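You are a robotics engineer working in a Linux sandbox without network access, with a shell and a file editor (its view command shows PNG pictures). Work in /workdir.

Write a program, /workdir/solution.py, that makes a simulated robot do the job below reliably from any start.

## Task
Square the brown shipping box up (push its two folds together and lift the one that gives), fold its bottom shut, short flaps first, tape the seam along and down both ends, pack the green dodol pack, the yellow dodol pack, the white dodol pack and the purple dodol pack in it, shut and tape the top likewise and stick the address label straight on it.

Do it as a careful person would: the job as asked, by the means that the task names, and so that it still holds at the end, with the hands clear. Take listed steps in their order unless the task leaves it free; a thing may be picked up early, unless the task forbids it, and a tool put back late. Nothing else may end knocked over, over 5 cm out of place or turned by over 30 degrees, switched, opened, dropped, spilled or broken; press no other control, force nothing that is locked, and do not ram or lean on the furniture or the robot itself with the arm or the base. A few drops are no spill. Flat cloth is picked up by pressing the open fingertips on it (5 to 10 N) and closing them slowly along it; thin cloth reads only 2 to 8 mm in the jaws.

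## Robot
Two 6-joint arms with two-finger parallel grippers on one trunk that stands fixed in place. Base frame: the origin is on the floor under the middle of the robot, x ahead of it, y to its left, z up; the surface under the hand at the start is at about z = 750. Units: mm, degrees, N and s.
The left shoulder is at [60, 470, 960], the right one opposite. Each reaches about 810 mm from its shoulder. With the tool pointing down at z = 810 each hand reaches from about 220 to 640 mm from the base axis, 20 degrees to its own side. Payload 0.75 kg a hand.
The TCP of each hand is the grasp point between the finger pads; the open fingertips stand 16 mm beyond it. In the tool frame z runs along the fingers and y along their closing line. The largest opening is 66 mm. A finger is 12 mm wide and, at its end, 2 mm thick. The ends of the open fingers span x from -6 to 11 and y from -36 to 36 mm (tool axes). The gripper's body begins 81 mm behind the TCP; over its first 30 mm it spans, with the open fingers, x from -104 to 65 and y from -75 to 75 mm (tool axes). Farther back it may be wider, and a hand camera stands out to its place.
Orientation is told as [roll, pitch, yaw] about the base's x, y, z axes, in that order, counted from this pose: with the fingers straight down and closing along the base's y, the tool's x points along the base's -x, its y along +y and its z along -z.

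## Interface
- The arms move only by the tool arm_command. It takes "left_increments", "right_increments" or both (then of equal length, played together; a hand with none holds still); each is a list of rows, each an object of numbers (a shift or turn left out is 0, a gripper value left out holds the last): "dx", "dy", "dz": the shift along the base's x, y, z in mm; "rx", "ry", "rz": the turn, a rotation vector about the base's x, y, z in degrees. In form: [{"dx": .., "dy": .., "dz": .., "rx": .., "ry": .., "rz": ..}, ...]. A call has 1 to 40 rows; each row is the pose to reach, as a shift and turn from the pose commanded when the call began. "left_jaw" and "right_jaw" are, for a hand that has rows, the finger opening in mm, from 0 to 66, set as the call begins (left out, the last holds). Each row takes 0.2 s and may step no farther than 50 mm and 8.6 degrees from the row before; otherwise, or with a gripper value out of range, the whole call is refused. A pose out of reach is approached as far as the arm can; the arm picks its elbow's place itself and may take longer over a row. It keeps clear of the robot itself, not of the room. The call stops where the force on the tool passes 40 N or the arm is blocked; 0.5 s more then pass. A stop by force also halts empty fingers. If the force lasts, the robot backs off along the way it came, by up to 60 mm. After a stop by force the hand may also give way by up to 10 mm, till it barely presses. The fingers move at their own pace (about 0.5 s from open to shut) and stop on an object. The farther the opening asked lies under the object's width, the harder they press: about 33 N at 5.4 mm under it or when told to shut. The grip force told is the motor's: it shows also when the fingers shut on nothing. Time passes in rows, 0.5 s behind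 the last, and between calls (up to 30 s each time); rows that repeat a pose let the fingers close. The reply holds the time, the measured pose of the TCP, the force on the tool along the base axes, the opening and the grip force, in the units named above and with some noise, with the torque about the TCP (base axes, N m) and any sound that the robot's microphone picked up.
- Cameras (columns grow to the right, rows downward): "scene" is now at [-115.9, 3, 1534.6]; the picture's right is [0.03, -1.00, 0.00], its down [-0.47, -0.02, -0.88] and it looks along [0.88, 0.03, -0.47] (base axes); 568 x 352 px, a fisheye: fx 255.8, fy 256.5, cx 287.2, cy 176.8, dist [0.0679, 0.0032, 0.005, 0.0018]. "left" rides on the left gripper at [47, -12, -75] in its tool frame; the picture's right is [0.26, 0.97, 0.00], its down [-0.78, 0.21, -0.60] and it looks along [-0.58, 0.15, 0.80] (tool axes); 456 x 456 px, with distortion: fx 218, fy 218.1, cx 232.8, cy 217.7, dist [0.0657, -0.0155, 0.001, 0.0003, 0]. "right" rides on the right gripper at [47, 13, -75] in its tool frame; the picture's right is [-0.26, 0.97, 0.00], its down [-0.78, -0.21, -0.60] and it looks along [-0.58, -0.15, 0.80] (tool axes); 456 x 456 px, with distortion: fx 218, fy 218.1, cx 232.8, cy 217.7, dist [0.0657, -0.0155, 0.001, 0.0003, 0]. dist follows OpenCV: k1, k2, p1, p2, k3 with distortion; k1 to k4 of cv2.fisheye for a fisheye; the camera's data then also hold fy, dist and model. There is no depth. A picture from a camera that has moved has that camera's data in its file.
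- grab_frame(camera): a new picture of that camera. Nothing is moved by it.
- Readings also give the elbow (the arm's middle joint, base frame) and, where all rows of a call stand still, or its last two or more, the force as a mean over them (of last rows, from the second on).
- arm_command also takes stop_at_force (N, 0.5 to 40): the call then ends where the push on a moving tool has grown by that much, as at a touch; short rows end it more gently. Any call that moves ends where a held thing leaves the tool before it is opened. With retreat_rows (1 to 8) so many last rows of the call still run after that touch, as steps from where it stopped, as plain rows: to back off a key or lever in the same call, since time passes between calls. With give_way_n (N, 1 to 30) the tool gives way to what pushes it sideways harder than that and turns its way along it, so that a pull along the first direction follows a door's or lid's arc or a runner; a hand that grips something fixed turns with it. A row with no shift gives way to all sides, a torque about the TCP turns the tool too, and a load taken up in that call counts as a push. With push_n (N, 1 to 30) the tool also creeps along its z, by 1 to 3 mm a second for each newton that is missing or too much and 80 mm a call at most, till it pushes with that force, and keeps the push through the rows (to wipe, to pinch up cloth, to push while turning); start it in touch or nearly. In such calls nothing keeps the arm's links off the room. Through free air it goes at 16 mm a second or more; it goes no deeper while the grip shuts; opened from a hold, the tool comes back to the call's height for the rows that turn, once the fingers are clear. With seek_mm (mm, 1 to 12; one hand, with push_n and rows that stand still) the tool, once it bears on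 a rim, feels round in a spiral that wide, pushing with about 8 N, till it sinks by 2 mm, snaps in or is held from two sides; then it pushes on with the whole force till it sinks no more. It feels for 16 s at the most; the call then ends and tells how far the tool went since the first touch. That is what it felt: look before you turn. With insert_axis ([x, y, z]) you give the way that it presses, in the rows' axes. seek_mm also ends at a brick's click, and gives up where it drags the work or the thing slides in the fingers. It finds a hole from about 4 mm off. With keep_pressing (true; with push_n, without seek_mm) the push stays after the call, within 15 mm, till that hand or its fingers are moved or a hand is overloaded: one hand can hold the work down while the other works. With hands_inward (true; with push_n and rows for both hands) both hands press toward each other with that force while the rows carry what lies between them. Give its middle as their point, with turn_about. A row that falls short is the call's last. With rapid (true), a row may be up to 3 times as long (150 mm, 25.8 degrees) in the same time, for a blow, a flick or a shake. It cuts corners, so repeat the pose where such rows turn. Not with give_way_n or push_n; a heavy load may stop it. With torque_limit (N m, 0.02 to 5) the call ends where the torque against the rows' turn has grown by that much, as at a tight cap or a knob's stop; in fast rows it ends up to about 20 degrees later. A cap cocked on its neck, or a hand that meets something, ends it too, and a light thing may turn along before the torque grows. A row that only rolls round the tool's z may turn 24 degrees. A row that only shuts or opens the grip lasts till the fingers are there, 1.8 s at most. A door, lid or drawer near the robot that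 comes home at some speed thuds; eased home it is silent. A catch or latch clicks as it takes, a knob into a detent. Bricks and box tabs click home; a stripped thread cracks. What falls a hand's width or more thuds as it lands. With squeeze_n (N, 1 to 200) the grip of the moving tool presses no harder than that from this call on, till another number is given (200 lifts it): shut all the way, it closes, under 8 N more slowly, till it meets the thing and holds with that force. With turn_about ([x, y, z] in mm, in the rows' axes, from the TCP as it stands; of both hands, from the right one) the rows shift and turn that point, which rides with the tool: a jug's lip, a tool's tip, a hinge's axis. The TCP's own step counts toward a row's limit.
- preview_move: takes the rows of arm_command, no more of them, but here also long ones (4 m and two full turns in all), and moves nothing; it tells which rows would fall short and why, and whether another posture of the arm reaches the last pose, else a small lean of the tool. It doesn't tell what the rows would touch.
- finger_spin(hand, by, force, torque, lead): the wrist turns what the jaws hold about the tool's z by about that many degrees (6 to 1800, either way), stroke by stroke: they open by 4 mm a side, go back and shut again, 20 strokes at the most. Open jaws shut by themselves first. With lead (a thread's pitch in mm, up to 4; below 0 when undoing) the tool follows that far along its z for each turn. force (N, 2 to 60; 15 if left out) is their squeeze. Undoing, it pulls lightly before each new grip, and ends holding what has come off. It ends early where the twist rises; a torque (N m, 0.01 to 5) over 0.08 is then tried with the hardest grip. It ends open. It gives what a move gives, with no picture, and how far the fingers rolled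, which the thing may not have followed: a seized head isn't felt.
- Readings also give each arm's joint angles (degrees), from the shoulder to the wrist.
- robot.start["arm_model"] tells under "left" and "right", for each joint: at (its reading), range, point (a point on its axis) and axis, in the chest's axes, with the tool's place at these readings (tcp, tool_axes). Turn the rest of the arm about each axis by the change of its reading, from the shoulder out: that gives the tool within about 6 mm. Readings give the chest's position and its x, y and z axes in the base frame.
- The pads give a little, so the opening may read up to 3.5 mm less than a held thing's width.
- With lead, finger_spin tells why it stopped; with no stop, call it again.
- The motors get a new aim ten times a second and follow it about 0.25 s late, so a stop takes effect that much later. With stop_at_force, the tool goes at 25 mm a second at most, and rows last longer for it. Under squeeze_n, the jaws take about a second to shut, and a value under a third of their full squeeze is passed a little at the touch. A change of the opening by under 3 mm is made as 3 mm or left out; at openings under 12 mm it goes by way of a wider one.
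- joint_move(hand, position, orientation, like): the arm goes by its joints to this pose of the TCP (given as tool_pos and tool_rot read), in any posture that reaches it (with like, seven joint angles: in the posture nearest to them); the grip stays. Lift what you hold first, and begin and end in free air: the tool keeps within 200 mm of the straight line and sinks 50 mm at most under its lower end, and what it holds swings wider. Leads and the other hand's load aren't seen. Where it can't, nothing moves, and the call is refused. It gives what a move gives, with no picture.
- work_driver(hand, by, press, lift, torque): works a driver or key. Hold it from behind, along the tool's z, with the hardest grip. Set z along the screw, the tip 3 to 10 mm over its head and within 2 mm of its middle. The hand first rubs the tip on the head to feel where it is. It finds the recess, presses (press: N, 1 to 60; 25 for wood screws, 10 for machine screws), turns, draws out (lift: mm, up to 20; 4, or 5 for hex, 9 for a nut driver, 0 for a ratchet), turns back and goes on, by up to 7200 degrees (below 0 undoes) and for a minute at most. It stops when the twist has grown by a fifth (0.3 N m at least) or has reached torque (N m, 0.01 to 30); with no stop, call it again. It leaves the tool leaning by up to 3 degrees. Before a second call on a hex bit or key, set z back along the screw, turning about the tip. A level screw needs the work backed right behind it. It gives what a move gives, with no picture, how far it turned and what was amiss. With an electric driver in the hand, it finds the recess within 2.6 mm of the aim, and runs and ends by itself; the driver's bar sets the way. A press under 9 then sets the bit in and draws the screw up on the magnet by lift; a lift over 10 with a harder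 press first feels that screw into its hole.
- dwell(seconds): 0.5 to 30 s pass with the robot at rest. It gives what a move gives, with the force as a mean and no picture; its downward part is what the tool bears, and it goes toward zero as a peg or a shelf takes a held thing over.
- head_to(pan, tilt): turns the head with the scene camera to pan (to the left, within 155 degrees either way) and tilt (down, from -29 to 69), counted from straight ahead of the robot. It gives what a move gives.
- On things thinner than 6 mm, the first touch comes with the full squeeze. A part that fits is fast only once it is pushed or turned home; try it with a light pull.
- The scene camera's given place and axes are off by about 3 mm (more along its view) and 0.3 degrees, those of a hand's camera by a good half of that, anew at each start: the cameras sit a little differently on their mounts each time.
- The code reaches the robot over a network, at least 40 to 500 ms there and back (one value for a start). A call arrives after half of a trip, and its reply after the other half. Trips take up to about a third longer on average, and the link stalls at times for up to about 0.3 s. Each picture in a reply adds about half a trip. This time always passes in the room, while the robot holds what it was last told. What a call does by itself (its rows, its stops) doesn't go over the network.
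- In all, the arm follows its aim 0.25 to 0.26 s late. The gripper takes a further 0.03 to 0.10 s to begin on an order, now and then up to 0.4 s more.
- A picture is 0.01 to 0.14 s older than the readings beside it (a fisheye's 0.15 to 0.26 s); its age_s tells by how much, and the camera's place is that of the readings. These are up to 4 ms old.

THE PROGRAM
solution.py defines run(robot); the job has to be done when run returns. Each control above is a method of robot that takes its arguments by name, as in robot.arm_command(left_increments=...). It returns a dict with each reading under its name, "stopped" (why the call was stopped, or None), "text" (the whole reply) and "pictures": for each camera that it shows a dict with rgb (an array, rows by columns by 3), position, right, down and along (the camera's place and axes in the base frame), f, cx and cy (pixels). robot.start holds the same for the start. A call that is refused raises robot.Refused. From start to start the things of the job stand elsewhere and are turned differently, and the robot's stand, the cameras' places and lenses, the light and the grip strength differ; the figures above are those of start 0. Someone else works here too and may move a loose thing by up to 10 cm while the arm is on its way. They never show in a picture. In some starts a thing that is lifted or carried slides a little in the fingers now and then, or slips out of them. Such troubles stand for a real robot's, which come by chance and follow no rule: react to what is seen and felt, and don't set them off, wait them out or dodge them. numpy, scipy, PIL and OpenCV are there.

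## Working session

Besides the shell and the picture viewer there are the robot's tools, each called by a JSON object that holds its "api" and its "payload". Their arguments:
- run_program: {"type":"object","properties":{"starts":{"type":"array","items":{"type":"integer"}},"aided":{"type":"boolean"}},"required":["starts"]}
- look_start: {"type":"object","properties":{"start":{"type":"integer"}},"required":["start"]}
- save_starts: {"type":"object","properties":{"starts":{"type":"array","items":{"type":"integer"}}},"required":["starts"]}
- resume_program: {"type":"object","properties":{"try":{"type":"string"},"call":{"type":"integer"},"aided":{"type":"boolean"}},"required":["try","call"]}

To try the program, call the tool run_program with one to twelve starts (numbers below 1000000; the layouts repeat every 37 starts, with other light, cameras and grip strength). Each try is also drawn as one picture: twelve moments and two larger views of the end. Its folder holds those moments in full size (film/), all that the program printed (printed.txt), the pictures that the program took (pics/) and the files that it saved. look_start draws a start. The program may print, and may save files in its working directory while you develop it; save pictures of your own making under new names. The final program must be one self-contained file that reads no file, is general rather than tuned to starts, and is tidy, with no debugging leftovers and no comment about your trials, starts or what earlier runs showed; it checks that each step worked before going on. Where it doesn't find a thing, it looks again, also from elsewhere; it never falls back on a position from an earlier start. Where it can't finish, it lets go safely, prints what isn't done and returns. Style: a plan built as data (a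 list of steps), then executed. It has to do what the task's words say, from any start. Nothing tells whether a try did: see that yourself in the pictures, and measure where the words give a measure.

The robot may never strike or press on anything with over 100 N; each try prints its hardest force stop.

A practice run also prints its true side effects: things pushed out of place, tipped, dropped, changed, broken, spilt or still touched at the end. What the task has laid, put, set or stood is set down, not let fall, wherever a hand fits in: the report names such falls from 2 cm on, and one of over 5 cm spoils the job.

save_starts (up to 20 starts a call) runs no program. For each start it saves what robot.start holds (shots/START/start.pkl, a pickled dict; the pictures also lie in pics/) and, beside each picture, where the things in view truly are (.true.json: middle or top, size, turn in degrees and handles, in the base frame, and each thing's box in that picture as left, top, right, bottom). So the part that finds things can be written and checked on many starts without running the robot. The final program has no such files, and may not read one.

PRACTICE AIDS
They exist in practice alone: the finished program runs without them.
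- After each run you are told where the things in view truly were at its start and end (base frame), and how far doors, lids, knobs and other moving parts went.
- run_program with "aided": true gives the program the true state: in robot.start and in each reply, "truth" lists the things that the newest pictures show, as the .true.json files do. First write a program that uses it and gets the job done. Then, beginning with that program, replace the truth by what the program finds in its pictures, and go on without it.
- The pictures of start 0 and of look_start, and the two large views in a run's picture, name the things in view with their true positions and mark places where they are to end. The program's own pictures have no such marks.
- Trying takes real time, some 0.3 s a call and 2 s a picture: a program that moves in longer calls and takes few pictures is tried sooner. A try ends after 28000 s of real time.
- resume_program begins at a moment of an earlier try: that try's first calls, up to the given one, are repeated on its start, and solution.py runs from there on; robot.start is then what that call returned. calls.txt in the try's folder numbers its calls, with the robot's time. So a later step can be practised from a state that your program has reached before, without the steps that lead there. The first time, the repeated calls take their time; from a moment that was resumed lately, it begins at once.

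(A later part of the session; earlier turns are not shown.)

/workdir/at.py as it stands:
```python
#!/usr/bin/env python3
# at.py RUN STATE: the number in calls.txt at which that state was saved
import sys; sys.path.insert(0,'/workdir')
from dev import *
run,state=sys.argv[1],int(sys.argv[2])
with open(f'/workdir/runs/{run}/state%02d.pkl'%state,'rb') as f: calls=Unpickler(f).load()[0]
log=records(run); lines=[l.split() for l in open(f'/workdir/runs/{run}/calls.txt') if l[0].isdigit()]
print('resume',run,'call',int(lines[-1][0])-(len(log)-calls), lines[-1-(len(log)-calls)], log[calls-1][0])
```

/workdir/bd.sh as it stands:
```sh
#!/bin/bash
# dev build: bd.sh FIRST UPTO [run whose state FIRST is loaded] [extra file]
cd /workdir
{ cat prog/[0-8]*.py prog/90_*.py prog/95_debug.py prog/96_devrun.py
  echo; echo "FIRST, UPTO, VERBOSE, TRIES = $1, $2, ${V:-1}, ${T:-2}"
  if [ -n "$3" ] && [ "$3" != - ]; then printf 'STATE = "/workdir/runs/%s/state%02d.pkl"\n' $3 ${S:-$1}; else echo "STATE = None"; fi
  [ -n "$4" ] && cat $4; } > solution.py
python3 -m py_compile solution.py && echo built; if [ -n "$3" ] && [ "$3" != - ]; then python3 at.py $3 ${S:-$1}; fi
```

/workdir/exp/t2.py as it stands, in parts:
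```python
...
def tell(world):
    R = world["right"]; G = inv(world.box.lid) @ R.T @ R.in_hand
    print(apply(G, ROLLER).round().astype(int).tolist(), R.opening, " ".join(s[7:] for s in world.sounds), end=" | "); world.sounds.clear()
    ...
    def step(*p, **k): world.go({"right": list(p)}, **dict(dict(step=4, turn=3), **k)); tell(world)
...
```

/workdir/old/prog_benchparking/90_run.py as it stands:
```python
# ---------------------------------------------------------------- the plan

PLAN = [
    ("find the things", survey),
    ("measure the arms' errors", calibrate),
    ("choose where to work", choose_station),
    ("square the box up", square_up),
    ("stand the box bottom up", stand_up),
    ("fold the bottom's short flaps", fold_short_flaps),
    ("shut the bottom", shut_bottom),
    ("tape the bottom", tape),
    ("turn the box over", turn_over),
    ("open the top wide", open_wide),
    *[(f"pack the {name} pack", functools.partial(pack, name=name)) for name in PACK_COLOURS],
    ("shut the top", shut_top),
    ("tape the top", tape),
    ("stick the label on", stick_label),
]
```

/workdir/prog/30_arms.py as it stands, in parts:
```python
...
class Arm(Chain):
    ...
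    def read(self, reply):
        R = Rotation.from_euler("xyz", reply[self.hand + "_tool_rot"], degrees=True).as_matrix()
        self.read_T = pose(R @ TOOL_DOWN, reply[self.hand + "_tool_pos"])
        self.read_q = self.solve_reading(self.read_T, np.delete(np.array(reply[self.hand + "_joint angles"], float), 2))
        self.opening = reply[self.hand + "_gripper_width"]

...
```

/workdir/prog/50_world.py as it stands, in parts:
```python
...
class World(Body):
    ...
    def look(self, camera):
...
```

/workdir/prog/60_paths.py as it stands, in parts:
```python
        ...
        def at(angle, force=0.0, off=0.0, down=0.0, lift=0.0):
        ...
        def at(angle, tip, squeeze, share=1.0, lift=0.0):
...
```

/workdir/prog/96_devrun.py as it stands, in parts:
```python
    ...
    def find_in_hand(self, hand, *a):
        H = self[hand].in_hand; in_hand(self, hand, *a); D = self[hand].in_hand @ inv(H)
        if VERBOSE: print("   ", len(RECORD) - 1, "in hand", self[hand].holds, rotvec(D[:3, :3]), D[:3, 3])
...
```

```bash
cd /workdir; cat prog/80_steps.py prog/90_run.py
```

```text
# ---------------------------------------------------------------- the steps

def take_pack(world, name, hand, grasp):
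    world.rest(OTHER[hand])
    paths = world.reach(name, lambda _: taking_pack(world.places[name], grasp), {hand: PACK_OPENING})
    world.play(paths, "come", "grasp", step=12)
    if not 43 < world.grip(hand, 0, squeeze=12) < 51:
        raise Failed(f"the {name} pack is not square between the fingers")
    world[hand].hold(name, inv(grasp))
    world.play(paths, "lift", step=12)


def release_pack(world, paths):
    (hand,) = paths
    if not 43 < world[hand].opening < 51:
        raise Failed(f"the {world[hand].holds} pack has slipped")
    world.play(paths, "come", "enter", step=15)
    world.play(paths, "put", step=5)
    world.grip(hand, 62)
    world[hand].hold(None)
    world.play(paths, "leave", step=20)


def put_pack(world, hand, place):
    name = world[hand].holds
    paths = {hand: world.approach(hand, putting_pack(place, inv(world[hand].in_hand)), but=name)[0]}
    world.places[name] = place
    release_pack(world, paths)
    world.find(name, world.look(hand))


def slide(world, name, paths_for, opening):
    """Slides a thing under the fingertips of the hands in `paths_for`."""
    world.rest(*(hand for hand in SIDE if hand not in paths_for))
    paths = world.reach(name, lambda hand: paths_for[hand](world.box.place if name == "box" else world.places[name]),
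                        dict.fromkeys(paths_for, opening))
    world.play(paths, "come")
    world.play(paths, "press", "draw", step=6, turn=2)
    world.play(paths, "leave", step=10)


def slide_pack(world, name, goal):
    paths_for = functools.partial(sliding, goal=goal, spots=[PACK_SIZE * UP], force=8)
    hand = world.handy(paths_for(world.places[name]), 15.0, name)
    slide(world, name, {hand: paths_for}, 15.0)
    world.places[name] = goal
    world.find(name, world.look(hand))


def slide_box(world, goal, paths_for):
    slide(world, "box", {hand: functools.partial(paths, goal=goal) for hand, paths in paths_for.items()}, WIDE_OPEN)
    world.box.place = goal
    world.rest(*SIDE)
    world.find_box()


def put_aside(world, names=PACK_COLOURS):
    """Takes packs from the bench to their waiting places."""
    grasps = [pack_grasp(tilt, ahead) for ahead in (0, -18, 18) for tilt in (10, 25, 40)]
    for _ in range(9):
        names = [name for name in names if world.places[name][2, 3] < DECK_Z - 1]
        if not names:
            return world.rest(*SIDE)
        move = plan_taking(world, names, grasps, lambda hand, grasp: putting_pack(waiting_place(world, hand), grasp))
        if move:
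            take_pack(world, *move)
            put_pack(world, move[1], waiting_place(world, move[1]))
        else:
            name = min(names, key=lambda name: world.places[name][0, 3])
            slide_pack(world, name, freer_place(world, name))
    raise Failed("the packs cannot be put aside")


def turn_box(world, goal):
    """Brings the open box to a place, unless it is there."""
    for _ in range(3):
        place = world.box.place
        if norm(place[:3, 3] - goal[:3, 3]) < 14 and abs(wrap(yaw_of(place) - yaw_of(goal), 180)) < 6:
            return
        paths = world.reach("box", lambda _: turning(world.box, goal), {"right": PINCH_OPENING})
        carry_box(world, paths, world.box.but(place=goal))
    raise Failed("the box does not stay where it is put")


def carry_box(world, paths, result):
    """Carries the box by one flap."""
    world.box_may_be = [world.box, result]
    world.play(paths, "come", "grasp", step=12)
    if not 0.5 < world.grip("right", 0) < 8:
        raise Failed("the flap is not between the fingers")
    world.play(paths, "lift", step=8)
    world.play(paths, "carry", step=15, turn=5)
    world.play(paths, "put", step=6)
    world.box = result
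    world.grip("right", PINCH_OPENING)
    world.play(paths, "leave", step=15)
    world.find_box(world.look("scene"))


def lay_out(world):
    """Slides the lying box to where it can be squared up; gives the shift that it needs meanwhile."""
    for _ in range(7):
        if (shift := squaring_shift(world, world.box, 0)) is not None:
            return shift
        goal = next_place(world)
        slide_box(world, goal, sliders(world, world.box.place, goal))
    raise Failed("the box does not stay where it is put")


def loosen(world):
    for openings in LOOSENING_OPENINGS:
        if world.box.square < LOOSE:
            lay_out(world)
            paths = world.reach("box", lambda hand: loosening(world.box, hand, openings[hand]), openings)
            world.box_may_be = [world.box.but(square=square) for square in (25, 42, 2)]
            world.play(paths, "come")
            world.play(paths, "push", step=4)
            world.play(paths, "lift", step=6)
            gave = norm(apply(world["left"].T, TIP) - apply(world["right"].T, TIP)) < LENGTH + WIDTH - 2
            world.wait(8 if gave else 1)
            world.play(paths, "leave" if gave else "lower", step=8)
            world.rest(*SIDE)
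            world.find_box(like=world.box_may_be)
    if world.box.square < LOOSE:
        raise Failed("neither fold gives")


def square_up(world):
    for seconds in (30, 60, 90):
        shift = lay_out(world)
        paths = world.reach("box", lambda hand: squaring(world.box, shift, hand), SQUARING_OPENINGS)
        place = world.box.place @ pose(None, -shift * X)
        world.box_may_be = [Box("lying", place, square) for square in (90, 72, 52, 28, 2)]
        world.play(paths, "come")
        world.play(paths, "grip", step=5)
        world.play(paths, "lift", step=10)
        world.play(paths, "overbend", step=8)
        world.wait(seconds)
        world.play(paths, "ease", step=10)
        world.play(paths, "leave", step=12)
        world.box = Box("lying", place)
        world.rest(*SIDE)
        if world.find_box(like=world.box_may_be).square > SQUARE:
            return
    raise Failed("the box does not stay square")


def stand_up(world):
    goal = crosswise(world.station)
    if world.box.stance == "lying":
        paths = world.reach("box", lambda _: standing_up(world.box, goal), {"right": PINCH_OPENING})
        carry_box(world, paths, Box("bottom up", goal, 180 - world.box.square))


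def fold_short_flaps(world):
    turn_box(world, crosswise(world.station))
    paths = world.reach("box", lambda hand: overbending(world.box, hand), dict.fromkeys(SIDE, OVERBENDING_OPENING))
    world.play(paths, "come")
    world.play(paths, "fold", step=8)
    world.expect(SIDE, 12, "the short flaps do not go down")
    world.wait(25)
    world.play(paths, "leave", step=12)
    world.box.flaps[[NEAR, FAR]] = 92
    world.find_box(world.look("scene"))


def straddle(world, paths):
    """With both long flaps down under the two hands, the left one takes them over."""
    left, right = ({hand: paths[hand]} for hand in SIDE)
    world.expect(SIDE, 16, "the long flaps do not go down")
    world.box.flaps[:] = 90
    world.play(right, "hold", step=5, turn=3)
    world.wait(15)
    world["left"].tip = vec(11, 34, 16)
    world.play(left, "swing", step=4, turn=3)
    world["left"].tip = vec(11, 0, 16)
    world.play(left, "hold", step=4, turn=3)
    world.play(right, "leave", step=12)


def shut_bottom(world):
    turn_box(world, world.station)
    paths = world.reach("box", lambda hand: shutting_long(world.box, hand), BOTH_OPEN)
    world.play(paths, "come")
    world.play(paths, "fold", step=8)
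    straddle(world, paths)


def shut_top(world):
    short = world.reach("box", lambda hand: shutting_short(world.box, hand), SHORT_OPENINGS)
    left, right = ({hand: short[hand]} for hand in SIDE)
    world.play(short, "come")
    world.play(short, "fold", step=8)
    world.expect(SIDE, 16, "the short flaps do not go down")
    world.play(right, "span", "press", step=4)
    world.play(left, "leave", step=12)
    world.box.flaps[[NEAR, FAR]] = 90
    paths = {}
    for hand in SIDE:
        paths.update(world.reach("box", lambda _: shutting_long(world.box, hand), {hand: WIDE_OPEN}))
        world.play({hand: paths[hand]}, "come")
        world.play({hand: paths[hand]}, "fold", step=8)
        if hand == "left":
            world.box.flaps[LEFT] = 90
            world.play(right, "leave", step=12)
    straddle(world, paths)


def take_gun(world):
    arm = world["right"]
    paths = world.reach("gun", lambda _: taking_gun(world.places["gun"]), {"right": GUN_OPENING})
    world.play(paths, "come", "grasp", step=10)
    if not 18 < world.grip("right", 0) < 26:
        raise Failed("the gun's handle is not between the fingers")
    arm.hold("gun", inv(GUN_GRASP))
    world.play(paths, "lift", step=8)


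def put_gun_back(world):
    arm = world["right"]
    paths = {"right": world.approach("right", putting_gun(world.places["gun"], arm.in_hand), but="gun")[0]}
    world.play(paths, "come", "lower", step=12)
    world.play(paths, "put", step=4)
    world.grip("right", GUN_OPENING)
    arm.hold(None)
    world.play(paths, "leave", step=12)
    world.find("gun", world.look("right"))


def tape(world):
    """Tapes the seam while the left hand holds the flaps down."""
    arm = world["right"]

    def look_again():
        views = [world.look("scene"), world.look("right")]
        world.find_in_hand("right", *views)
        arm.tip = apply(arm.in_hand, ROLLER)
        return {"left": holding_seam(world.box)}, {"right": taping(world.box, arm.in_hand)}

    take_gun(world)
    world.find_box(world.look("scene"))
    world.approach("right", [taping(world.box, arm.in_hand)])
    left, right = look_again()
    world.play(right, "come", step=20, turn=5)
    world.play(right, "up", "begin", step=5, turn=3)
    world.play(left, "leave", step=12)
    world.play(right, "along", step=5, turn=3)
    world.play(left, "steady", step=8)
    world.play(right, "down", "cut", step=4, turn=3)
    world.play(right, "leave", step=15)
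    world.play(left, "free", step=15)
    put_gun_back(world)
    world.rest(*SIDE)
    world.find_box()


def turn_over(world):
    if world.box.stance == "upright":
        return
    goal = landing(world.station)
    world.box_may_be = [world.box, Box("upright", goal)]
    paths = world.reach("box", lambda hand: flipping(world.box, goal, hand), BOTH_OPEN)
    world.play(paths, "come", step=20)
    world.play(paths, "clasp", step=4)
    world.play(paths, "lift", step=10)
    world.play(paths, "rise", step=15, turn=4)
    world.play(paths, "roll", turn=5)
    world.play(paths, "lower", step=15, turn=4)
    world.play(paths, "put", step=5)
    world.box = Box("upright", goal)
    world.play(paths, "leave", step=10)
    world.find_box(world.look("scene"))


def open_wide(world):
    turn_box(world, world.station)
    paths = world.reach("box", lambda hand: flaring(world.box, hand), BOTH_OPEN)
    world.play(paths, "come", "enter", step=15)
    world.play(paths, "bend", step=6)
    world.wait(8)
    world.play(paths, "leave", step=12)
    world.box.flaps = FLARED.copy()
    world.rest(*SIDE)
    world.find_box()


def pack(world, name):
    def plan():
        return plan_taking(world, [name], [pack_grasp(*SLOTS[name][2:])], lambda _, grasp: packing(world.box, name, grasp))

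    if not plan():
        put_aside(world, [name])
    if not (move := plan()):
        raise Failed(f"no hand can bring the {name} pack into the box")
    hand = move[1]
    take_pack(world, *move)
    paths = world.reach("box", lambda _: packing(world.box, name, inv(world[hand].in_hand)), {hand: None})
    del world.places[name]
    release_pack(world, paths)


def stick_label(world):
    world.rest(*SIDE)
    view = world.look("scene")
    world.find_box(view)
    world.find("feeder", view)
    place, hand, grasp = plan_labelling(world)
    if place is not world.box.place:
        slide(world, "box", place)
        place, hand, grasp = plan_labelling(world)
    arm, helper = world[hand], OTHER[hand]

    paths = world.reach("feeder", lambda _: [taking_label(world.places["feeder"], grasp)], {hand: LABEL_OPENING})
    world.play(paths, "come", "grasp", step=8)
    world.grip(hand, 0)
    arm.hold("label", inv(grasp) @ LABEL_DROOP)
    world.shapes["feeder"] = FEEDER
    world.play(paths, "peel", step=5, turn=3)

    world.approach(hand, [laying_label(world.box, grasp)])
    world.go_to(helper, world.viewpoint(helper, apply(arm.T, TIP + 30 * UP), 230))
    views = world.look("scene"), world.look(helper)
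    world.find_box(*views)
    world.find_in_hand(hand, *views)
    laying = {hand: laying_label(world.box, LABEL_DROOP @ inv(arm.in_hand))}
    world.play(laying, "come", step=10)
    world.play(laying, "lay", step=4)
    arm.hold(None)
    pressing = {helper: world.approach(helper, dabbing(world.box, LABEL_DABS), DAB_OPENING, also=arm.solids().grown(6))[0]}
    world.play(pressing, "come", "press", step=5)
    world.play(laying, "ease", jaws={hand: 12}, hold=3)
    world.play(laying, "leave", step=3)
    world.play(laying, "away", step=15)
    world.rest(hand)
    world.play(pressing, "dab", step=6)
    world.play(pressing, "leave", step=15)
    world.go_to(helper, world.viewpoint(helper, world.box.lid[:3, 3], 260))
    world.look(helper)
    world.rest(helper)


def put_down(world, hand):
    """Empties a hand: what it still holds goes back; what it has lost is sought below it."""
    arm, name = world[hand], world[hand].holds
    if name in GRIP_WIDTHS and abs(arm.opening - GRIP_WIDTHS[name]) < 5:
        return put_gun_back(world) if name == "gun" else put_pack(world, hand, waiting_place(world, hand))
    if name in GRIP_WIDTHS:
        x, y = arm.held.at(arm.T).middles[0, :2]
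        world.places[name] = level(x, y, DECK_Z if x < GROUNDS[DECK_Z][2] else BENCH_Z, 0)
    arm.hold(None)
    if arm.opening < WIDE_OPEN - 4:
        world.grip(hand, min(max(arm.opening + 15, PINCH_OPENING), WIDE_OPEN))


def let_go(world):
    """Frees the hands and takes them out of the way."""
    for hand in SIDE:
        world.swing(hand, world[hand].q)
    for hand in sorted(SIDE, key=lambda h: not world[h].holds):
        put_down(world, hand)
        world.rest(hand)


def take_stock(world):
    """After a mishap: looks where the things are and what has become of the box."""
    let_go(world)
    if world.station is not None:
        view = world.look("scene")
        world.find_box(view, like=[world.box] + world.box_may_be)
        for name in list(world.places):
            world.find(name, view)


# ---------------------------------------------------------------- the plan

# Each step is a task and its actions. A step that goes wrong is begun anew, from what the cameras then show.
PLAN = [
    ("find the things", survey),
    ("measure the arms' errors", calibrate, choose_station),
    ("put the packs aside", put_aside),
    ("square the box up", loosen, square_up),
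    ("stand the box bottom up", stand_up),
    ("fold the bottom's short flaps", fold_short_flaps),
    ("shut and tape the bottom", shut_bottom, tape),
    ("turn the box over", turn_over),
    ("open the top wide", open_wide),
    *[(f"pack the {name} pack", functools.partial(pack, name=name)) for name in PACK_COLOURS],
    ("shut and tape the top", shut_top, tape),
    ("stick the label on", stick_label),
]
ATTEMPTS = 5


def carry_out(world, task, actions):
    """Tries a step till it has worked; tells whether it has."""
    world.box_may_be = []
    for attempt in range(ATTEMPTS):
        try:
            if attempt:
                take_stock(world)
            for action in actions:
                action(world)
            return True
        except Failed as trouble:
            print(f"Trying to {task}: {trouble}.")
    return False


def run(robot):
    world = World(robot)
    for number, (task, *actions) in enumerate(PLAN):
        if not carry_out(world, task, actions):
            with contextlib.suppress(Failed):
                let_go(world)
            print("Not done:", "; ".join(task for task, *_ in PLAN[number:]))
            return
    print("The box is packed, taped and labelled.")
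```

{"api": "resume_program", "payload": {"try": "072_start20", "call": 212, "aided": true}}

```text
start 20: the program ran to its end; ended at 743 s after 24 calls; force stops 0; side effects: order back bottom is still touched; order front bottom is still touched; order gun is still touched; order soursop is still touched; order ginger is still touched; order coconut is still touched; picture: runs/073_start20/film.png
truly, at the start (base frame, mm): brown shipping box middle [432.0, -9.0, 752.0], turned -85.0 degrees; green dodol pack middle [311.0, 299.0, 768.0], turned 112.0 degrees; brown shipping box inside top [390.0, -13.0, 833.0], turned -85.0 degrees; yellow dodol pack middle [347.0, 173.0, 768.0], turned 86.0 degrees; white dodol pack middle [416.0, 288.0, 768.0], turned -13.0 degrees; purple dodol pack middle [472.0, 182.0, 768.0], turned -49.0 degrees; address label middle [576.0, 194.0, 825.0], turned -87.0 degrees; brown shipping box left bottom flap middle [344.0, 14.0, 758.0], turned to 0.0 degrees (shut 90.0, open 0.0); brown shipping box front bottom flap middle [343.0, -16.0, 752.0], turned to 0.0 degrees (shut 90.0, open 0.0); brown shipping box left wall middle [429.0, 21.0, 758.0], turned to 2.0 degrees (shut 90.0, open 0.0); brown shipping box back bottom flap middle [356.0, -176.0, 761.0], turned to 0.0 degrees (shut 90.0, open 0.0); brown shipping box back wall middle [444.0, -169.0, 761.0], turned to 178.0 degrees (shut 90.0, open 0.0); brown shipping box left top flap middle [514.0, 27.0, 758.0], turned to 0.0 degrees (shut 90.0, open 0.0); brown shipping box front top flap middle [520.0, -2.0, 752.0], turned to 0.0 degrees (shut 90.0, open 0.0); brown shipping box back top flap middle [533.0, -162.0, 761.0], turned to 0.0 degrees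 (shut 90.0, open 0.0); label feeder middle [614.0, 195.0, 787.0], turned -87.0 degrees
truly, at the end (base frame, mm): brown shipping box middle [344.0, -120.0, 879.0], turned -26.0 degrees; green dodol pack middle [59.0, 78.0, 851.0], turned 90.0 degrees; brown shipping box inside top [379.0, -46.0, 921.0], turned -26.0 degrees; yellow dodol pack middle [-41.0, 78.0, 851.0], turned 90.0 degrees; white dodol pack middle [57.0, 208.0, 851.0], turned -90.0 degrees; purple dodol pack middle [-40.0, 208.0, 851.0], turned -90.0 degrees; address label middle [576.0, 194.0, 825.0], turned -87.0 degrees; brown shipping box right bottom flap middle [446.0, -77.0, 923.0], turned to 90.1 degrees (shut 90.0, open 0.0); brown shipping box back bottom flap middle [401.0, -11.0, 927.0], turned to 90.3 degrees (shut 90.0, open 0.0); brown shipping box front bottom flap middle [361.0, -83.0, 927.0], turned to 90.3 degrees (shut 90.0, open 0.0); red tape gun middle [153.0, -139.0, 1132.0], turned -20.0 degrees; brown shipping box back wall middle [418.0, 26.0, 879.0], turned to 91.6 degrees (shut 90.0, open 0.0); brown shipping box left bottom flap middle [316.0, -17.0, 923.0], turned to 90.0 degrees (shut 90.0, open 0.0); brown shipping box left wall middle [280.0, 1.0, 879.0], turned to 88.4 degrees (shut 90.0, open 0.0); brown shipping box right top flap middle [482.0, -96.0, 794.0], turned to -0.0 degrees (shut 90.0, open 0.0); brown shipping box back top flap middle [418.0, 26.0, 790.0], turned to -0.1 degrees (shut 90.0, open 0.0)
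truly, parts that move: brown shipping box left bottom flap turns from 90 (shut) to 0 (open) degrees: 0 at the start, 0 to 90 on the way, 90 at the end; brown shipping box front bottom flap turns from 90 (shut) to 0 (open) degrees: 0 at the start, -2.4 to 90.3 on the way, 90.3 at the end; brown shipping box left wall turns from 90 (shut) to 0 (open) degrees: 2 at the start, 2 to 89.5 on the way, 88.4 at the end; brown shipping box back bottom flap turns from 90 (shut) to 0 (open) degrees: 0 at the start, 0 to 90.3 on the way, 90.3 at the end; brown shipping box back wall turns from 90 (shut) to 0 (open) degrees: 178 at the start, 90.5 to 178 on the way, 91.6 at the end; brown shipping box left top flap turns from 90 (shut) to 0 (open) degrees: 0 at the start, 0 to 0 on the way, 0 at the end; brown shipping box front top flap turns from 90 (shut) to 0 (open) degrees: 0 at the start, 0 to 4.6 on the way, 4.6 at the end; brown shipping box back top flap turns from 90 (shut) to 0 (open) degrees: 0 at the start, -2.4 to 0.9 on the way, -0.1 at the end
[-90, -1, 9] 22.1  | [-102, -2, 8] 22.1 rip | [-111, -2, 8] 22.1  | [-104, -1, 9] 22.1  | [-103, 0, 10] 21.9  | [-103, 2, 10] 21.9  | [-99, 3, 9] 21.9  | [-98, 4, 5] 22.3  | [-99, 5, -2] 22.8 rip | [-98, 5, -5] 23.2  | [-97, 8, -8] 23.7  | [-95, 9, -11] 24.4  | [-94, 9, -18] 25.8  | {'name': 'red tape gun', 'centre': [198.0, 34.0, 1030.0], 'size': [307.0, 125.0, 58.0], 'yaw': -24.0, 'tilt': 79, 'foot_top_z': [923.0, 1137.0], 'handles': [[111.0, 69.0, 1039.0]], 'call': 17}
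    19 in hand gun [ 0.2  7.2 -9. ] [ 1.8 -0.   3.4]
[-79, -17, 1] 25.8  | [-75, -17, -4] 26.9  | [-71, -16, -5] 27.1  | [-101, -14, -10] 29.2  | [-137, -186, 62] 22.5 snap |
```

View /workdir/runs/073_start20/film.png

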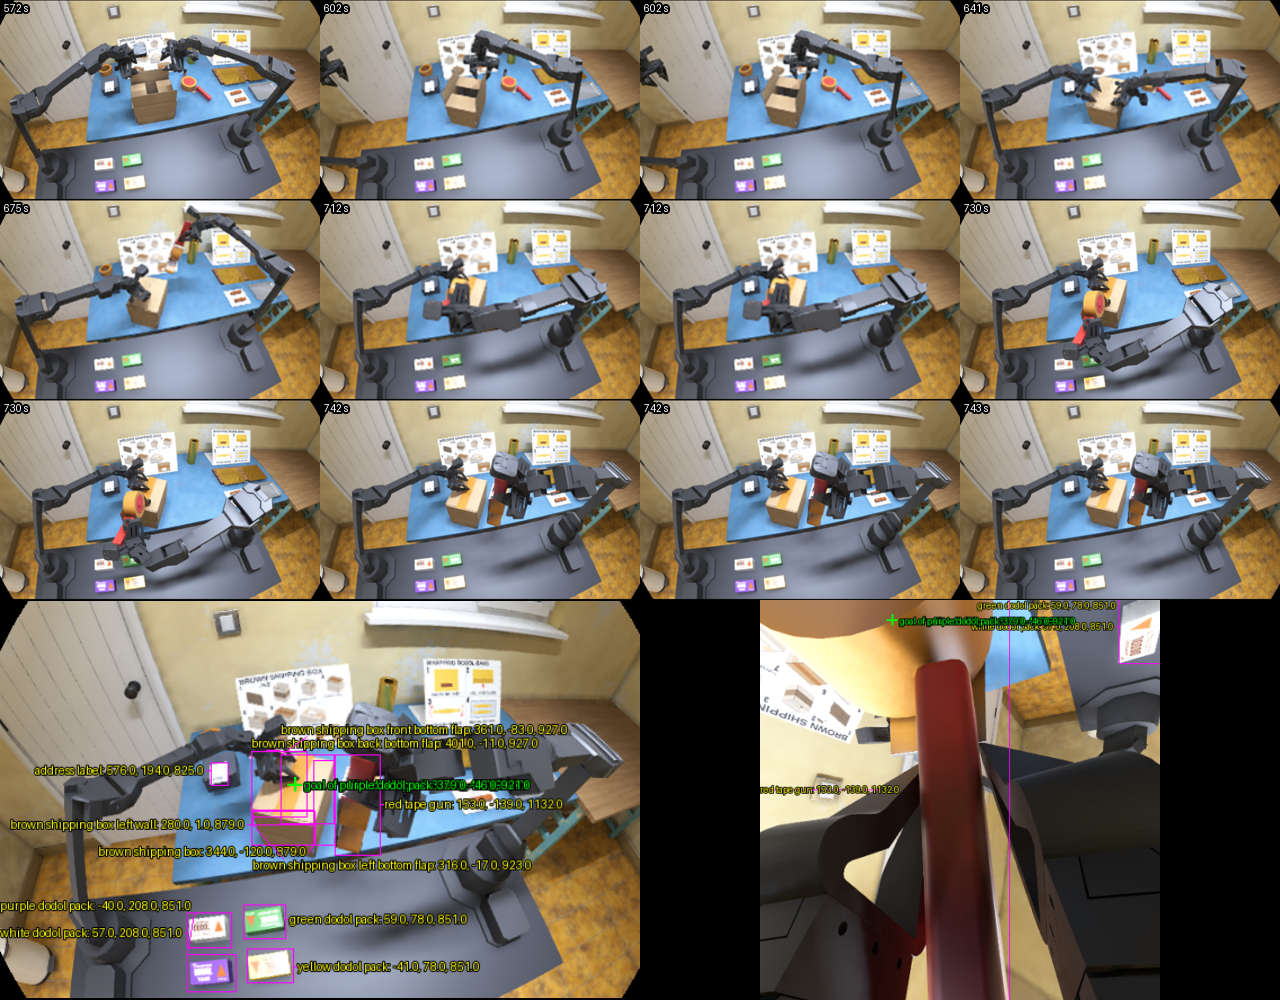

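```bash
cd /workdir; cat prog/70_room.py; cat exp/e45.py | head -80; cat dev.py | head -150
```

```text
# ---------------------------------------------------------------- making room on the bench

# Places for the box at which both hands can do all their work.
STATIONS = [level(x, y, BENCH_Z, -26) for x, y in ((385, -40), (370, -45), (370, -60), (355, -65), (355, -90))]
FLARED = vec(-20, 0, -20, 0)
PACK_OPENING, PINCH_OPENING, GUN_OPENING, LABEL_OPENING, DAB_OPENING = 61.0, 40.0, 46.0, 24.0, 36.0
GRIP_WIDTHS = dict(dict.fromkeys(PACK_COLOURS, 47.5), gun=22.0)
SQUARING_OPENINGS, SHORT_OPENINGS = {"left": 0.0, "right": WIDE_OPEN}, {"left": 30.0, "right": WIDE_OPEN}
LOOSENING_OPENINGS = [{"left": 0.0, "right": opening} for opening in (13.0, 17.0, 10.0, 15.0)]
LOOSE, SQUARE = 12.0, 86.5
BOTH_OPEN = dict.fromkeys(SIDE, WIDE_OPEN)


def crosswise(station):
    """Where the box stands with a short flap toward each hand."""
    return level(station[0, 3] - 10, station[1, 3] - 30, BENCH_Z, -90)


def landing(station):
    return level(station[0, 3], station[1, 3] - 45, BENCH_Z, -120)


def swept(points, places):
    """The points near the bench that something passes on its way through these places."""
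    cloud = np.concatenate([apply(T, points) for T in along(places, 20, 8)])
    return np.unique(np.round(cloud[cloud[:, 2] < BENCH_Z + 110] / 6) * 6, axis=0)


def box_zone(box, *places):
    return swept(box.shape().points(20), places)


def station_zone(station):
    """What the box and the hands pass, near the bench, from the box's standing up till it is packed."""
    box = Box("bottom up", station)
    return np.concatenate([box_zone(box, crosswise(station), station),
                           box_zone(Box("upright", station), landing(station), station)]
                          + [swept(hand_points(WIDE_OPEN), whole(flipping(box, landing(station), hand)[0]))
                             for hand in SIDE])


def choose_station(world):
    """Picks the first station at which the box, the hands and the gun keep clear of the feeder and the gun's place."""
    gun = GUN.at(inv(GUN_GRASP)).points()
    for station in STATIONS:
        box = Box("upright", station, flaps=FLARED)
        zone = np.concatenate([station_zone(station), swept(gun, whole(taping(box, inv(GUN_GRASP))))]
                              + [swept(hand_points(WIDE_OPEN), whole(shutting_long(box, hand)[0])) for hand in SIDE])
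        if world.things("box", *PACK_COLOURS).clearance(zone) > 22:
            world.station = station
            return
    raise Failed("there is no room on the bench to stand the box up")


def squaring_shift(world, box, spare):
    """How far the lying box has to go left while it is squared up; None where the hands lack room or reach."""
    fixed = world.things("box")

    def possible(hand, paths_for, opening, obstacles=fixed):
        farther = box.but(place=shifted(box.place, spare * unit((box.place[:3, 3] - world[hand].shoulder) * (1, 1, 0))))
        return (any(world[hand].courses(whole(path), 4) for path in paths_for(farther))
                and world[hand].best_path(paths_for(box), hand_points(opening), obstacles, 5 + spare))

    if box.square < LOOSE and not all(possible(hand, lambda b: loosening(b, hand, opening), opening)
                                      for hand, opening in LOOSENING_OPENINGS[0].items()):
        return None
    for shift in range(0, 126, 25):
        squared = Box("lying", box.place @ pose(None, -shift * X))
        if (fixed.clearance(box_zone(squared.but(square=50), box.place, squared.place)) > 5 + spare
                and all(possible(hand, lambda b: squaring(b, shift, hand), opening)
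                        for hand, opening in SQUARING_OPENINGS.items())
                and world["right"].best_path(standing_up(squared, crosswise(world.station)),
                                             hand_points(PINCH_OPENING), world.bounds, 10 + spare)):
            return shift
    return None


def sliders(world, place, goal):
    """The paths of the hand, or for a turn of both hands, that can slide the lying box from place to goal."""
    if abs(wrap(yaw_of(goal) - yaw_of(place))) > 1:
        choices = [{hand: functools.partial(steering, hand=hand) for hand in SIDE}]
    else:
        spots = [(x, 0, 11) for x in (-50, 50, -120, 120)]
        choices = [{hand: functools.partial(sliding, spots=spots, force=11)} for hand in ("right", "left")]
    obstacles = world.things("box") + world.bounds
    return next((choice for choice in choices if all(
        world[hand].best_path(paths(place, goal), hand_points(WIDE_OPEN), obstacles, 10)
        for hand, paths in choice.items())), None)


def next_place(world):
    """Where to slide the lying box next, on its way to a place at which it can be squared up."""
    here, fixed, outline = world.box.place, world.things("box"), world.box.shape().points(30)

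    def room(*places):
        return fixed.clearance(np.concatenate([apply(place, outline) for place in places]))

    def fits(place, margin):
        points = apply(place, outline)
        return (place[0, 3] > world.near_edge + 95 and room(place) > margin
                and world.bare_round(points[points[:, 0] > world.near_edge + 10]).min() > 0)

    def passable(A, B):
        return room(*along([A, B], 25, 5)) > min(6, room(A) - 2) and sliders(world, A, B)

    def straightened(place):
        return level(*place[:3, 3], -90)

    goals = sorted((level(x, y, BENCH_Z, yaw_of(here)) for x in range(375, 481, 15) for y in range(-300, 41, 20)),
                   key=lambda goal: gap(here, goal)[0])
    # A slide is never exact, so a place with room and reach to spare is better.
    for spare in (12, 6, 2):
        for goal in goals:
            if (fits(goal, 4 + spare) and squaring_shift(world, world.box.but(place=goal), spare) is not None
                    and passable(here, goal)):
                return goal
        if gap(here, straightened(here))[1] > 7:
            if passable(here, straightened(here)):
                return straightened(here)
            for goal in goals:
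                farther = shifted(goal, vec(spare, -spare, 0))
                if (fits(goal, 4 + spare) and all(passable(T, straightened(T)) for T in (goal, farther))
                        and passable(here, goal)):
                    return goal
    raise Failed("the hands cannot get at the folds of the box")


def waiting_place(world, hand):
    """A free place on the robot's deck, where a pack can wait while the box needs the bench."""
    for y, x in itertools.product((80, 210), (60, -40)):
        place = level(x, y * SIDE[hand], DECK_Z, -90 * SIDE[hand])
        if world.things().clearance(SHAPES["white"].at(place).points()) > 20:
            return place
    raise Failed("there is no room to put a pack aside")


def plan_taking(world, names, grasps, goal_paths):
    """A pack, a hand and a grasp with which it can be taken and then brought along `goal_paths`; or None."""
    for needed, hand, grasp, name in itertools.product((8, 4), SIDE, grasps, names):
        arm, obstacles = world[hand], world.things(name) + world.bounds
        if (arm.best_path(taking_pack(world.places[name], grasp), hand_points(PACK_OPENING), obstacles, needed)
                and any(arm.courses(whole(path), 6) for path in goal_paths(hand, grasp))):
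            return name, hand, grasp
    return None


def freer_place(world, name):
    """A place nearby, with more room round it, to which a pack can be drawn."""
    place, others, points = world.places[name], world.things(name), SHAPES[name].points()
    goals = [shifted(place, 55 * lean(bearing, 90)) for bearing in (180, 155, 205, 130, 230)]
    goals = [goal for goal in goals if world.bare_round(apply(goal, points)).min() > 10]
    if not goals:
        raise Failed(f"no hand can take the {name} pack")
    return max(goals, key=lambda goal: others.clearance(apply(goal, points), 40))


def plan_labelling(world):
    """Where the shut box is to stand, which hand is to take the label, and with what grasp."""
    feeder, fixed, points = world.places["feeder"], world.things("box"), hand_points(LABEL_OPENING)
    moves = itertools.product(range(-40, 41, 20), range(-160, 1, 20), (0, -12, 12))
    for move in sorted(moves, key=lambda m: norm(vec(*m) * (1, 1, 2))):
        box = world.box.but(place=slid(world.box.place, move)) if any(move) else world.box
        outline = box.solids().points(40)
        if any(move) and (fixed.clearance(outline) < 30 or world.bare_round(outline).min() <= 0):
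            continue
        spare = 10 * any(move)
        for slant, hand, side in itertools.product((0, -20, 20), SIDE, (1, -1)):
            arm, helper, grasp = world[hand], world[OTHER[hand]], label_grasp(slant, side)
            laying = laying_label(box, grasp)
            if (arm.best_path([taking_label(feeder, grasp)], points, box.solids() + world.bounds, 8 + spare)
                    and arm.best_path([laying], points, fixed + world.bounds, 8 + spare)
                    and helper.best_path(dabbing(box, LABEL_DABS[:1]), hand_points(DAB_OPENING),
                                         fixed + hand_solids(LABEL_OPENING).at(laying["ease"][0]), 12)):
                return box.place, hand, grasp
    raise Failed("neither hand can bring the label onto the box")



def run(robot):
    b = begin(robot, sync=False)
    R, L = b["right"], b["left"]
    R.load = (0.4, vec(50, 0, 45))
    r = snap(b, "scene", "s0").reply
    S = station(quiet_box(b, "held")[0], 851.5)
    L.tip = vec(11, 0, 16)
    b.swing("left", (finger(S, "left", -11, 31, 0, 35, 62, 0, 1), -26 * UP), L.q)
    quiet_box(b, "pressed")
    H = gun_in_hand(b, GUN_H, r)
    R.tip = apply(H, ROLLER)
    b.swing("right", R.T, R.q)
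    at = lambda *a, **k: roller_at(S, H, *a, **k)
    def measure():
        if DRY or "red tape gun" not in truth(b.reply): return H
        with contextlib.redirect_stdout(io.StringIO()): return gun_in_hand(b, H, b.reply)
    def step(*poses, **kw):
        if b.move("right", *poses, **dict(dict(step=5, turn=3), **kw)): raise Failed("stop")
        G = inv(S) @ R.T @ measure()
        print(apply(G, ROLLER).round().astype(int).tolist(), "t%.0f" % math.degrees(math.atan2(G[0, 0], -G[2, 0])), R.opening, "".join(heard(b))[7:], end=" | ")
    b.move("right", at(150, 40, 0, -130), at(150, -20, 0, 0), at(145, -52), turn=5); b.settle("right")
    snap(b, "scene"); H = measure()
    step(at(130, -52), at(123.5, -52), at(123.5, -52, f=(-3, 0)), hold=2)
    for z in (-44, -36, -28, -20, -10): step(at(123.5, z, f=(-3, 0)))
    step(at(123.5, -2, f=(-2, 0))); step(at(125, 8), at(122, 20), at(103, 20)); H = measure()
    step(at(103, 10), at(103, 10, f=(0, -8)), hold=2)
    for x in (90, 75, 55, 35): step(at(x, 10, (100 - x) / 6.5, f=(0, -8)))
    print(); snap(b, "scene", "a")
    b.move("left", finger(S, "left", -11, 31, 0, 35, 62, 0, 1), finger(S, "left", -11, 31, 15, 35, 62, 0, 1), finger(S, "left", 10, 90, 40, 50, 30), step=12)
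    for x, t in ((10, 18), (-15, 27), (-40, 36)): step(at(x, 10, t, f=(0, -9)))
    H = measure()
    S = station(quiet_box(b, "mid")[0], 851.5)
    for x, t in ((-60, 42), (-80, 46)): step(at(x, 10, t, f=(0, -9)))
    hold = lambda z: finger(S, "left", 45, 8, z, 50, 25)
    b.move("left", hold(25), hold(0), (hold(0), -20 * UP), step=8)
    for x, t in ((-92, 48), (-104, 50), (-113, 52)): step(at(x, 10, t, f=(0, -9)))
    for a, f in ((30, 6), (60, 4), (90, 3)):
        c, s = math.cos(math.radians(a)), math.sin(math.radians(a))
        step(at(-113.5 - 10 * s, 10 * c, 55, f=(f * s, -f * c)), step=3)
    for z in (-8, -16, -26, -36, -46, -56): step(at(-123.5, z, 57, f=(3.5, 0)))
    print(); snap(b, "scene", "b")
    step(at(-124, -56, 45, f=(3, 0))); step(at(-126, -56, 35, f=(3, 0)))
    step(at(-150, -56, 35)); step(at(-160, 20, 20, -30), at(-160, 60, 20, -160), step=15)
    b.move("left", hold(30), shifted(hold(100), (-30, 130, 0)))
    print(); quiet_box(b, "end")
import pickle, json, os, sys, glob, time
for _f in sorted(glob.glob('/workdir/prog/[0-8]*.py')): exec(compile(open(_f).read(), _f, 'exec'))
np.set_printoptions(precision=1, suppress=True, linewidth=200)
def things(s):
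    d={}
    for f in glob.glob(f'/workdir/shots/{s%37}/pics/*.true.json'):
        for x in json.load(open(f))['things']: d[x['name'].replace("brown shipping box","box")]=x
    return d
def load_png(f):
    j=json.load(open(f[:-4]+'.json')); j['rgb']=cv2.imread(f)[:,:,::-1].copy(); return View(j)
FLAT=np.column_stack([X,UP,-Y])
def flat_from_truth(t):
    """level pose of the middle of the flat box; x points from fold A to fold C"""
    yaw=t['box inside']['yaw']; R=rot(UP,yaw); P=[]
    S=box_solids(2,OPEN,OPEN)
    for w,n in enumerate(('front','right','back','left')):
        for i,k in ((w,'box %s wall'%n if w else 'box'),(4+w,'box %s bottom flap'%n),(8+w,'box %s top flap'%n)):
            if k in t: m=S.middles[i]; P.append(np.array(t[k]['centre'])-R@vec(-m[0],m[2],0))
    return level(*np.mean(P,0)[:2],750,yaw)
GUNS={0:(547,-539,17),2:(459,-599,10),6:(530,-559,-2),9:(546,-585,18),19:(512,-501,-8),28:(488,-488,12),32:(459,-448,10),36:(519,-615,11),26:(459,-498,10)}
def layout(s):
    t=things(s); out={'flat':flat_from_truth(t)}
    for c in PACK_COLOURS:
        x=t.get(c+' dodol pack')
        if x: out[c]=level(*x['centre'][:2],750,x['yaw'])
    x=t.get('address label')
    if x: out['feeder']=level(*x['centre'][:2],825,x['yaw']+90)@inv(LABEL_ON_FEEDER)
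    if s%37 in GUNS: g=GUNS[s%37]; out['gun']=level(g[0],g[1],750,g[2])
    return out
def rest_view(s): return load_png(sorted(glob.glob(f'/workdir/runs/058_start{s}/pics/*scene.png'))[-1])
RESTS=(0,2,6,9,14,16,19,20,23,28,32,36)
def ids(v,S):
    h,w=v.rgb.shape[:2]; px=np.stack(np.meshgrid(np.arange(w),np.arange(h)),-1).reshape(-1,2)
    c=v.project(S.points(60)); keep=((px>c.min(0)-3)&(px<c.max(0)+3)).all(1)
    out=np.full(len(px),-1)
    if keep.any():
        d=S.hits(v.T[:3,3],v.rays(px[keep])); out[keep]=np.where(np.isfinite(d.min(1)),d.argmin(1),-1)
    return out.reshape(h,w)
def draw(v,S,others=NOTHING,s=3,im=None,col=(0,255,0)):
    if im is None: im=cv2.resize(np.clip(v.rgb/v.gains,0,255).astype(np.uint8)[:,:,::-1],None,fx=s,fy=s,interpolation=cv2.INTER_CUBIC)
    for p in outline(v,S,others)[2]: cv2.circle(im,tuple(np.round((p+0.5)*s-0.5).astype(int).tolist()),1 if s>2 else 0,col,-1)
    return im
FLATBOX=box_solids(2,OPEN,OPEN).at(pose(np.column_stack([-X,UP,Y]),(0,0,0)))
FLATBOX=FLATBOX.at(pose(None,(0,0,6.3)))
def tile(ims,cols,f='/workdir/v/a.png'):
    H=max(i.shape[0] for i in ims);W=max(i.shape[1] for i in ims)
    ims=[cv2.copyMakeBorder(i,0,H-i.shape[0],0,W-i.shape[1],0) for i in ims]
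    while len(ims)%cols: ims.append(np.zeros_like(ims[0]))
    cv2.imwrite(f,np.vstack([np.hstack(ims[i:i+cols]) for i in range(0,len(ims),cols)]))
def pack_solids(c): return SHAPES.get(c,SHAPES['white'])
exec(compile(open('/workdir/prog/95_debug.py').read(),'95_debug.py','exec'))
def records(run):
    out=[]
    with open(f'/workdir/runs/{run}/record.pkl','rb') as f:
        while True:
            try: out.append(pickle.load(f))
            except EOFError: break
    return out
def decoded(r): return dict(r,pictures={c:dict(p,rgb=cv2.imdecode(p['rgb'],1)) for c,p in r.get('pictures',{}).items()})
class Replay:
    class Refused(Exception): pass
    def __init__(s,run,at=0): s.log=records(run); s.i=at+1; s.start=decoded(s.log[at][2])
    def __getattr__(s,name):
        def call(**a):
            n,_,r=s.log[s.i]; s.i+=1
            assert n==name,(s.i,n,name)
            if 'refused' in r: raise s.Refused(r['refused'])
            return decoded(r)
        return call
OFFLINE=True
def seen(run,state=None):
    """a world and all the views of a record, each with the truth known by then"""
    log=records(run); R=Replay(run); TRUTH.clear(); w=World(Recorder(R)); views=[]
    if state is not None: load_state(w,f'/workdir/runs/{run}/state%02d.pkl'%state)
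    for i,(n,a,r) in enumerate(log[1:],1):
        R.i=i
        if 'refused' in r: continue
        if n=='grab_frame': v=w.look(a['camera']); v.call=i; v.truth=dict(TRUTH); v.opening={h:w[h].opening for h in SIDE}; v.tools={h:w[h].T for h in SIDE}; views.append(v)
        else: w.call(n)
    return w,views
def why(hand,paths,k=None):
    c=Chain(hand)
    for p in (paths if isinstance(paths,list) else [paths])[:k]:
        print(len(c.courses(whole(p))),*['%s%s'%(n,[x.round().astype(int).tolist() for x in c.postures(pushing(leg[-1])[0])[:1]]) for n,leg in p.items()])
def hands_gap(TL,TR,ol=66,orr=66): return min(hand_solids(ol).at(TL).distance(apply(TR,hand_points(orr))).min(),hand_solids(orr).at(TR).distance(apply(TL,hand_points(ol))).min())
def top(w,*clouds,s=0.6):
    im=np.full((int(620*s),int(1300*s),3),255,np.uint8); P=lambda p:(int((520-p[1])*s),int((800-p[0])*s))
    for p in BENCH_MAP[::2,::2].reshape(-1,3)[w.bare[::2,::2].ravel()>0]: im[P(p)[1],P(p)[0]]=(255,200,150)
    for c,col in zip(clouds,((0,0,255),(0,160,0))):
        for p in c[c[:,2]<800]: cv2.circle(im,P(p),0,col,-1)
    for n,T in w.places.items():
        cv2.polylines(im,[cv2.convexHull(np.array([P(p) for p in w.shapes[n].at(T).points()]))],True,(0,0,0),1); cv2.putText(im,n[0],P(T[:3,3]),0,0.4,(0,0,0))
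    cv2.polylines(im,[cv2.convexHull(np.array([P(p) for p in w.box.solids().points()]))],True,(0,100,180),2)
    cv2.rectangle(im,(0,0),im.shape[1::-1],(0,0,0)); return im
def trace(run,a,b=None,hands='lr'):
    log=records(run)
    for i in range(a,min(b or 9999,len(log))):
        n,g,r=log[i]
        if n=='grab_frame': print(i,'pic',g['camera']); continue
        if 'refused' in r: print(i,n,'REFUSED',r['refused'][:200]); continue
        s=' | '.join('%s %s F%s j%.1f'%(h[0],np.round(r[h+'_tool_pos']).astype(int),np.round(r[h+'_wrist_force']).astype(int),r[h+'_gripper_width']) for h in SIDE if h[0] in hands)
        extra=[l for l in r['text'].split('\n') if 'heard' in l or 'reach' in l or 'stopped' in l]
        print(i,n[:5],'t%.0f'%r['time_s'],s,*extra)
def pics(run,*calls,cols=3,s=1.0,f='/workdir/v/a.png'):
    log=records(run); ims=[]
    for i in calls:
        n,g,r=log[i]; c=g['camera']; im=cv2.imdecode(r['pictures'][c]['rgb'],1)[:,:,::-1]
        if c!='scene': im=im[::-1,::-1]
        im=cv2.resize(np.ascontiguousarray(im),None,fx=s,fy=s,interpolation=cv2.INTER_CUBIC); cv2.putText(im,'%d %s'%(i,c),(4,16),0,0.55,(0,0,255),2); ims.append(im)
    tile(ims,cols,f)
def world_at(run,state,call,log=None):
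    log=log or records(run); w=World(Recorder(Replay(run))); load_state(w,f'/workdir/runs/{run}/state%02d.pkl'%state)
    r=[x[2] for x in log[:call+1] if 'left_tool_pos' in x[2]][-1]
    for a in w.arms.values(): a.read(r)
    return w
```

```bash
cd /workdir; python3 - <<'E'
s=open('exp/t2.py').read()
head=s[:s.index("    for x, t in ((-92")]
open('exp/t3.py','w').write(head+'''    step(at(-113, 10, 52, (0, -9)))
    step(at(-121, 7, 53, (0, -6)))
    step(at(-128, 2, 54, (0, -2)))
    step(at(-128, -6, 55))
    step(at(-123.5, -6, 55, (3.5, 0)))
    for z in (-16, -26, -36, -46, -56): step(at(-123.5, z, 57, (3.5, 0)))
    world.look("scene"); world.look("right"); world.find_in_hand("right", world.look("scene"), world.look("right")); tell(world)
    step(at(-123.5, -56, 45, (3, 0))); step(at(-125.5, -56, 35, (3, 0))); step(at(-150, -56, 35)); step(at(-160, 20, 20, y=-30), at(-160, 60, 20, y=-160), step=15)
    world.look("scene")
''')
E
S=6 ./bd.sh 6 6 072_start20 exp/t3.py; ls runs/072_start20 runs/071_start20
```

```text
built
runs/071_start20:
calls.txt
film
film.png
pics
printed.txt
record.pkl
solution.py
state06.pkl

runs/072_start20:
calls.txt
film
film.png
pics
printed.txt
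record.pkl
solution.py
state07.pkl
state08.pkl
state09.pklTraceback (most recent call last):
  File "/workdir/at.py", line 6, in <module>
    with open(f'/workdir/runs/{run}/state%02d.pkl'%state,'rb') as f: calls=Unpickler(f).load()[0]
         ~~~~^^^^^^^^^^^^^^^^^^^^^^^^^^^^^^^^^^^^^^^^^^^^^^^^^
FileNotFoundError: [Errno 2] No such file or directory: '/workdir/runs/072_start20/state06.pkl'
```

```bash
cd /workdir; tail -25 runs/073_start20/solution.py | head -8; grep -n "^FIRST\|^STATE" runs/073_start20/solution.py
```

```text
    L, R = world["left"], world["right"]
    R.hold("gun", small_move(vec(0.1, -10.7, -0.7, 0, -1, 9)) @ inv(GUN_GRASP)); R.tip = apply(R.in_hand, ROLLER); L.tip = vec(11, 0, 16)
    for arm, (T, push) in ((L, left_place), (R, right_push(R.in_hand))):
        q = arm.nearest(T, arm.q); arm.aim_q = arm.q; arm.told = arm.order(q, push)
        angles = Rotation.from_matrix(arm.told[:3, :3] @ TOOL_DOWN).as_euler("xyz", degrees=True)
        world.call("joint_move", hand=arm.hand, position=arm.told[:3, 3].tolist(), orientation=angles.tolist(), like=np.insert(q, 2, 0).tolist())

def roller_at(box, gun, x, z, tilt, push=(0, 0), y=0):
2380:FIRST, UPTO, VERBOSE, TRIES = 7, 7, 1, 2
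2381:STATE = "/workdir/runs/072_start20/state07.pkl"
```

```bash
cd /workdir; ./bd.sh 7 7 072_start20 exp/t3.py
```

```text
built
resume 072_start20 call 226 ['226', '772.9', 's', 'grab_frame'] grab_frame
```

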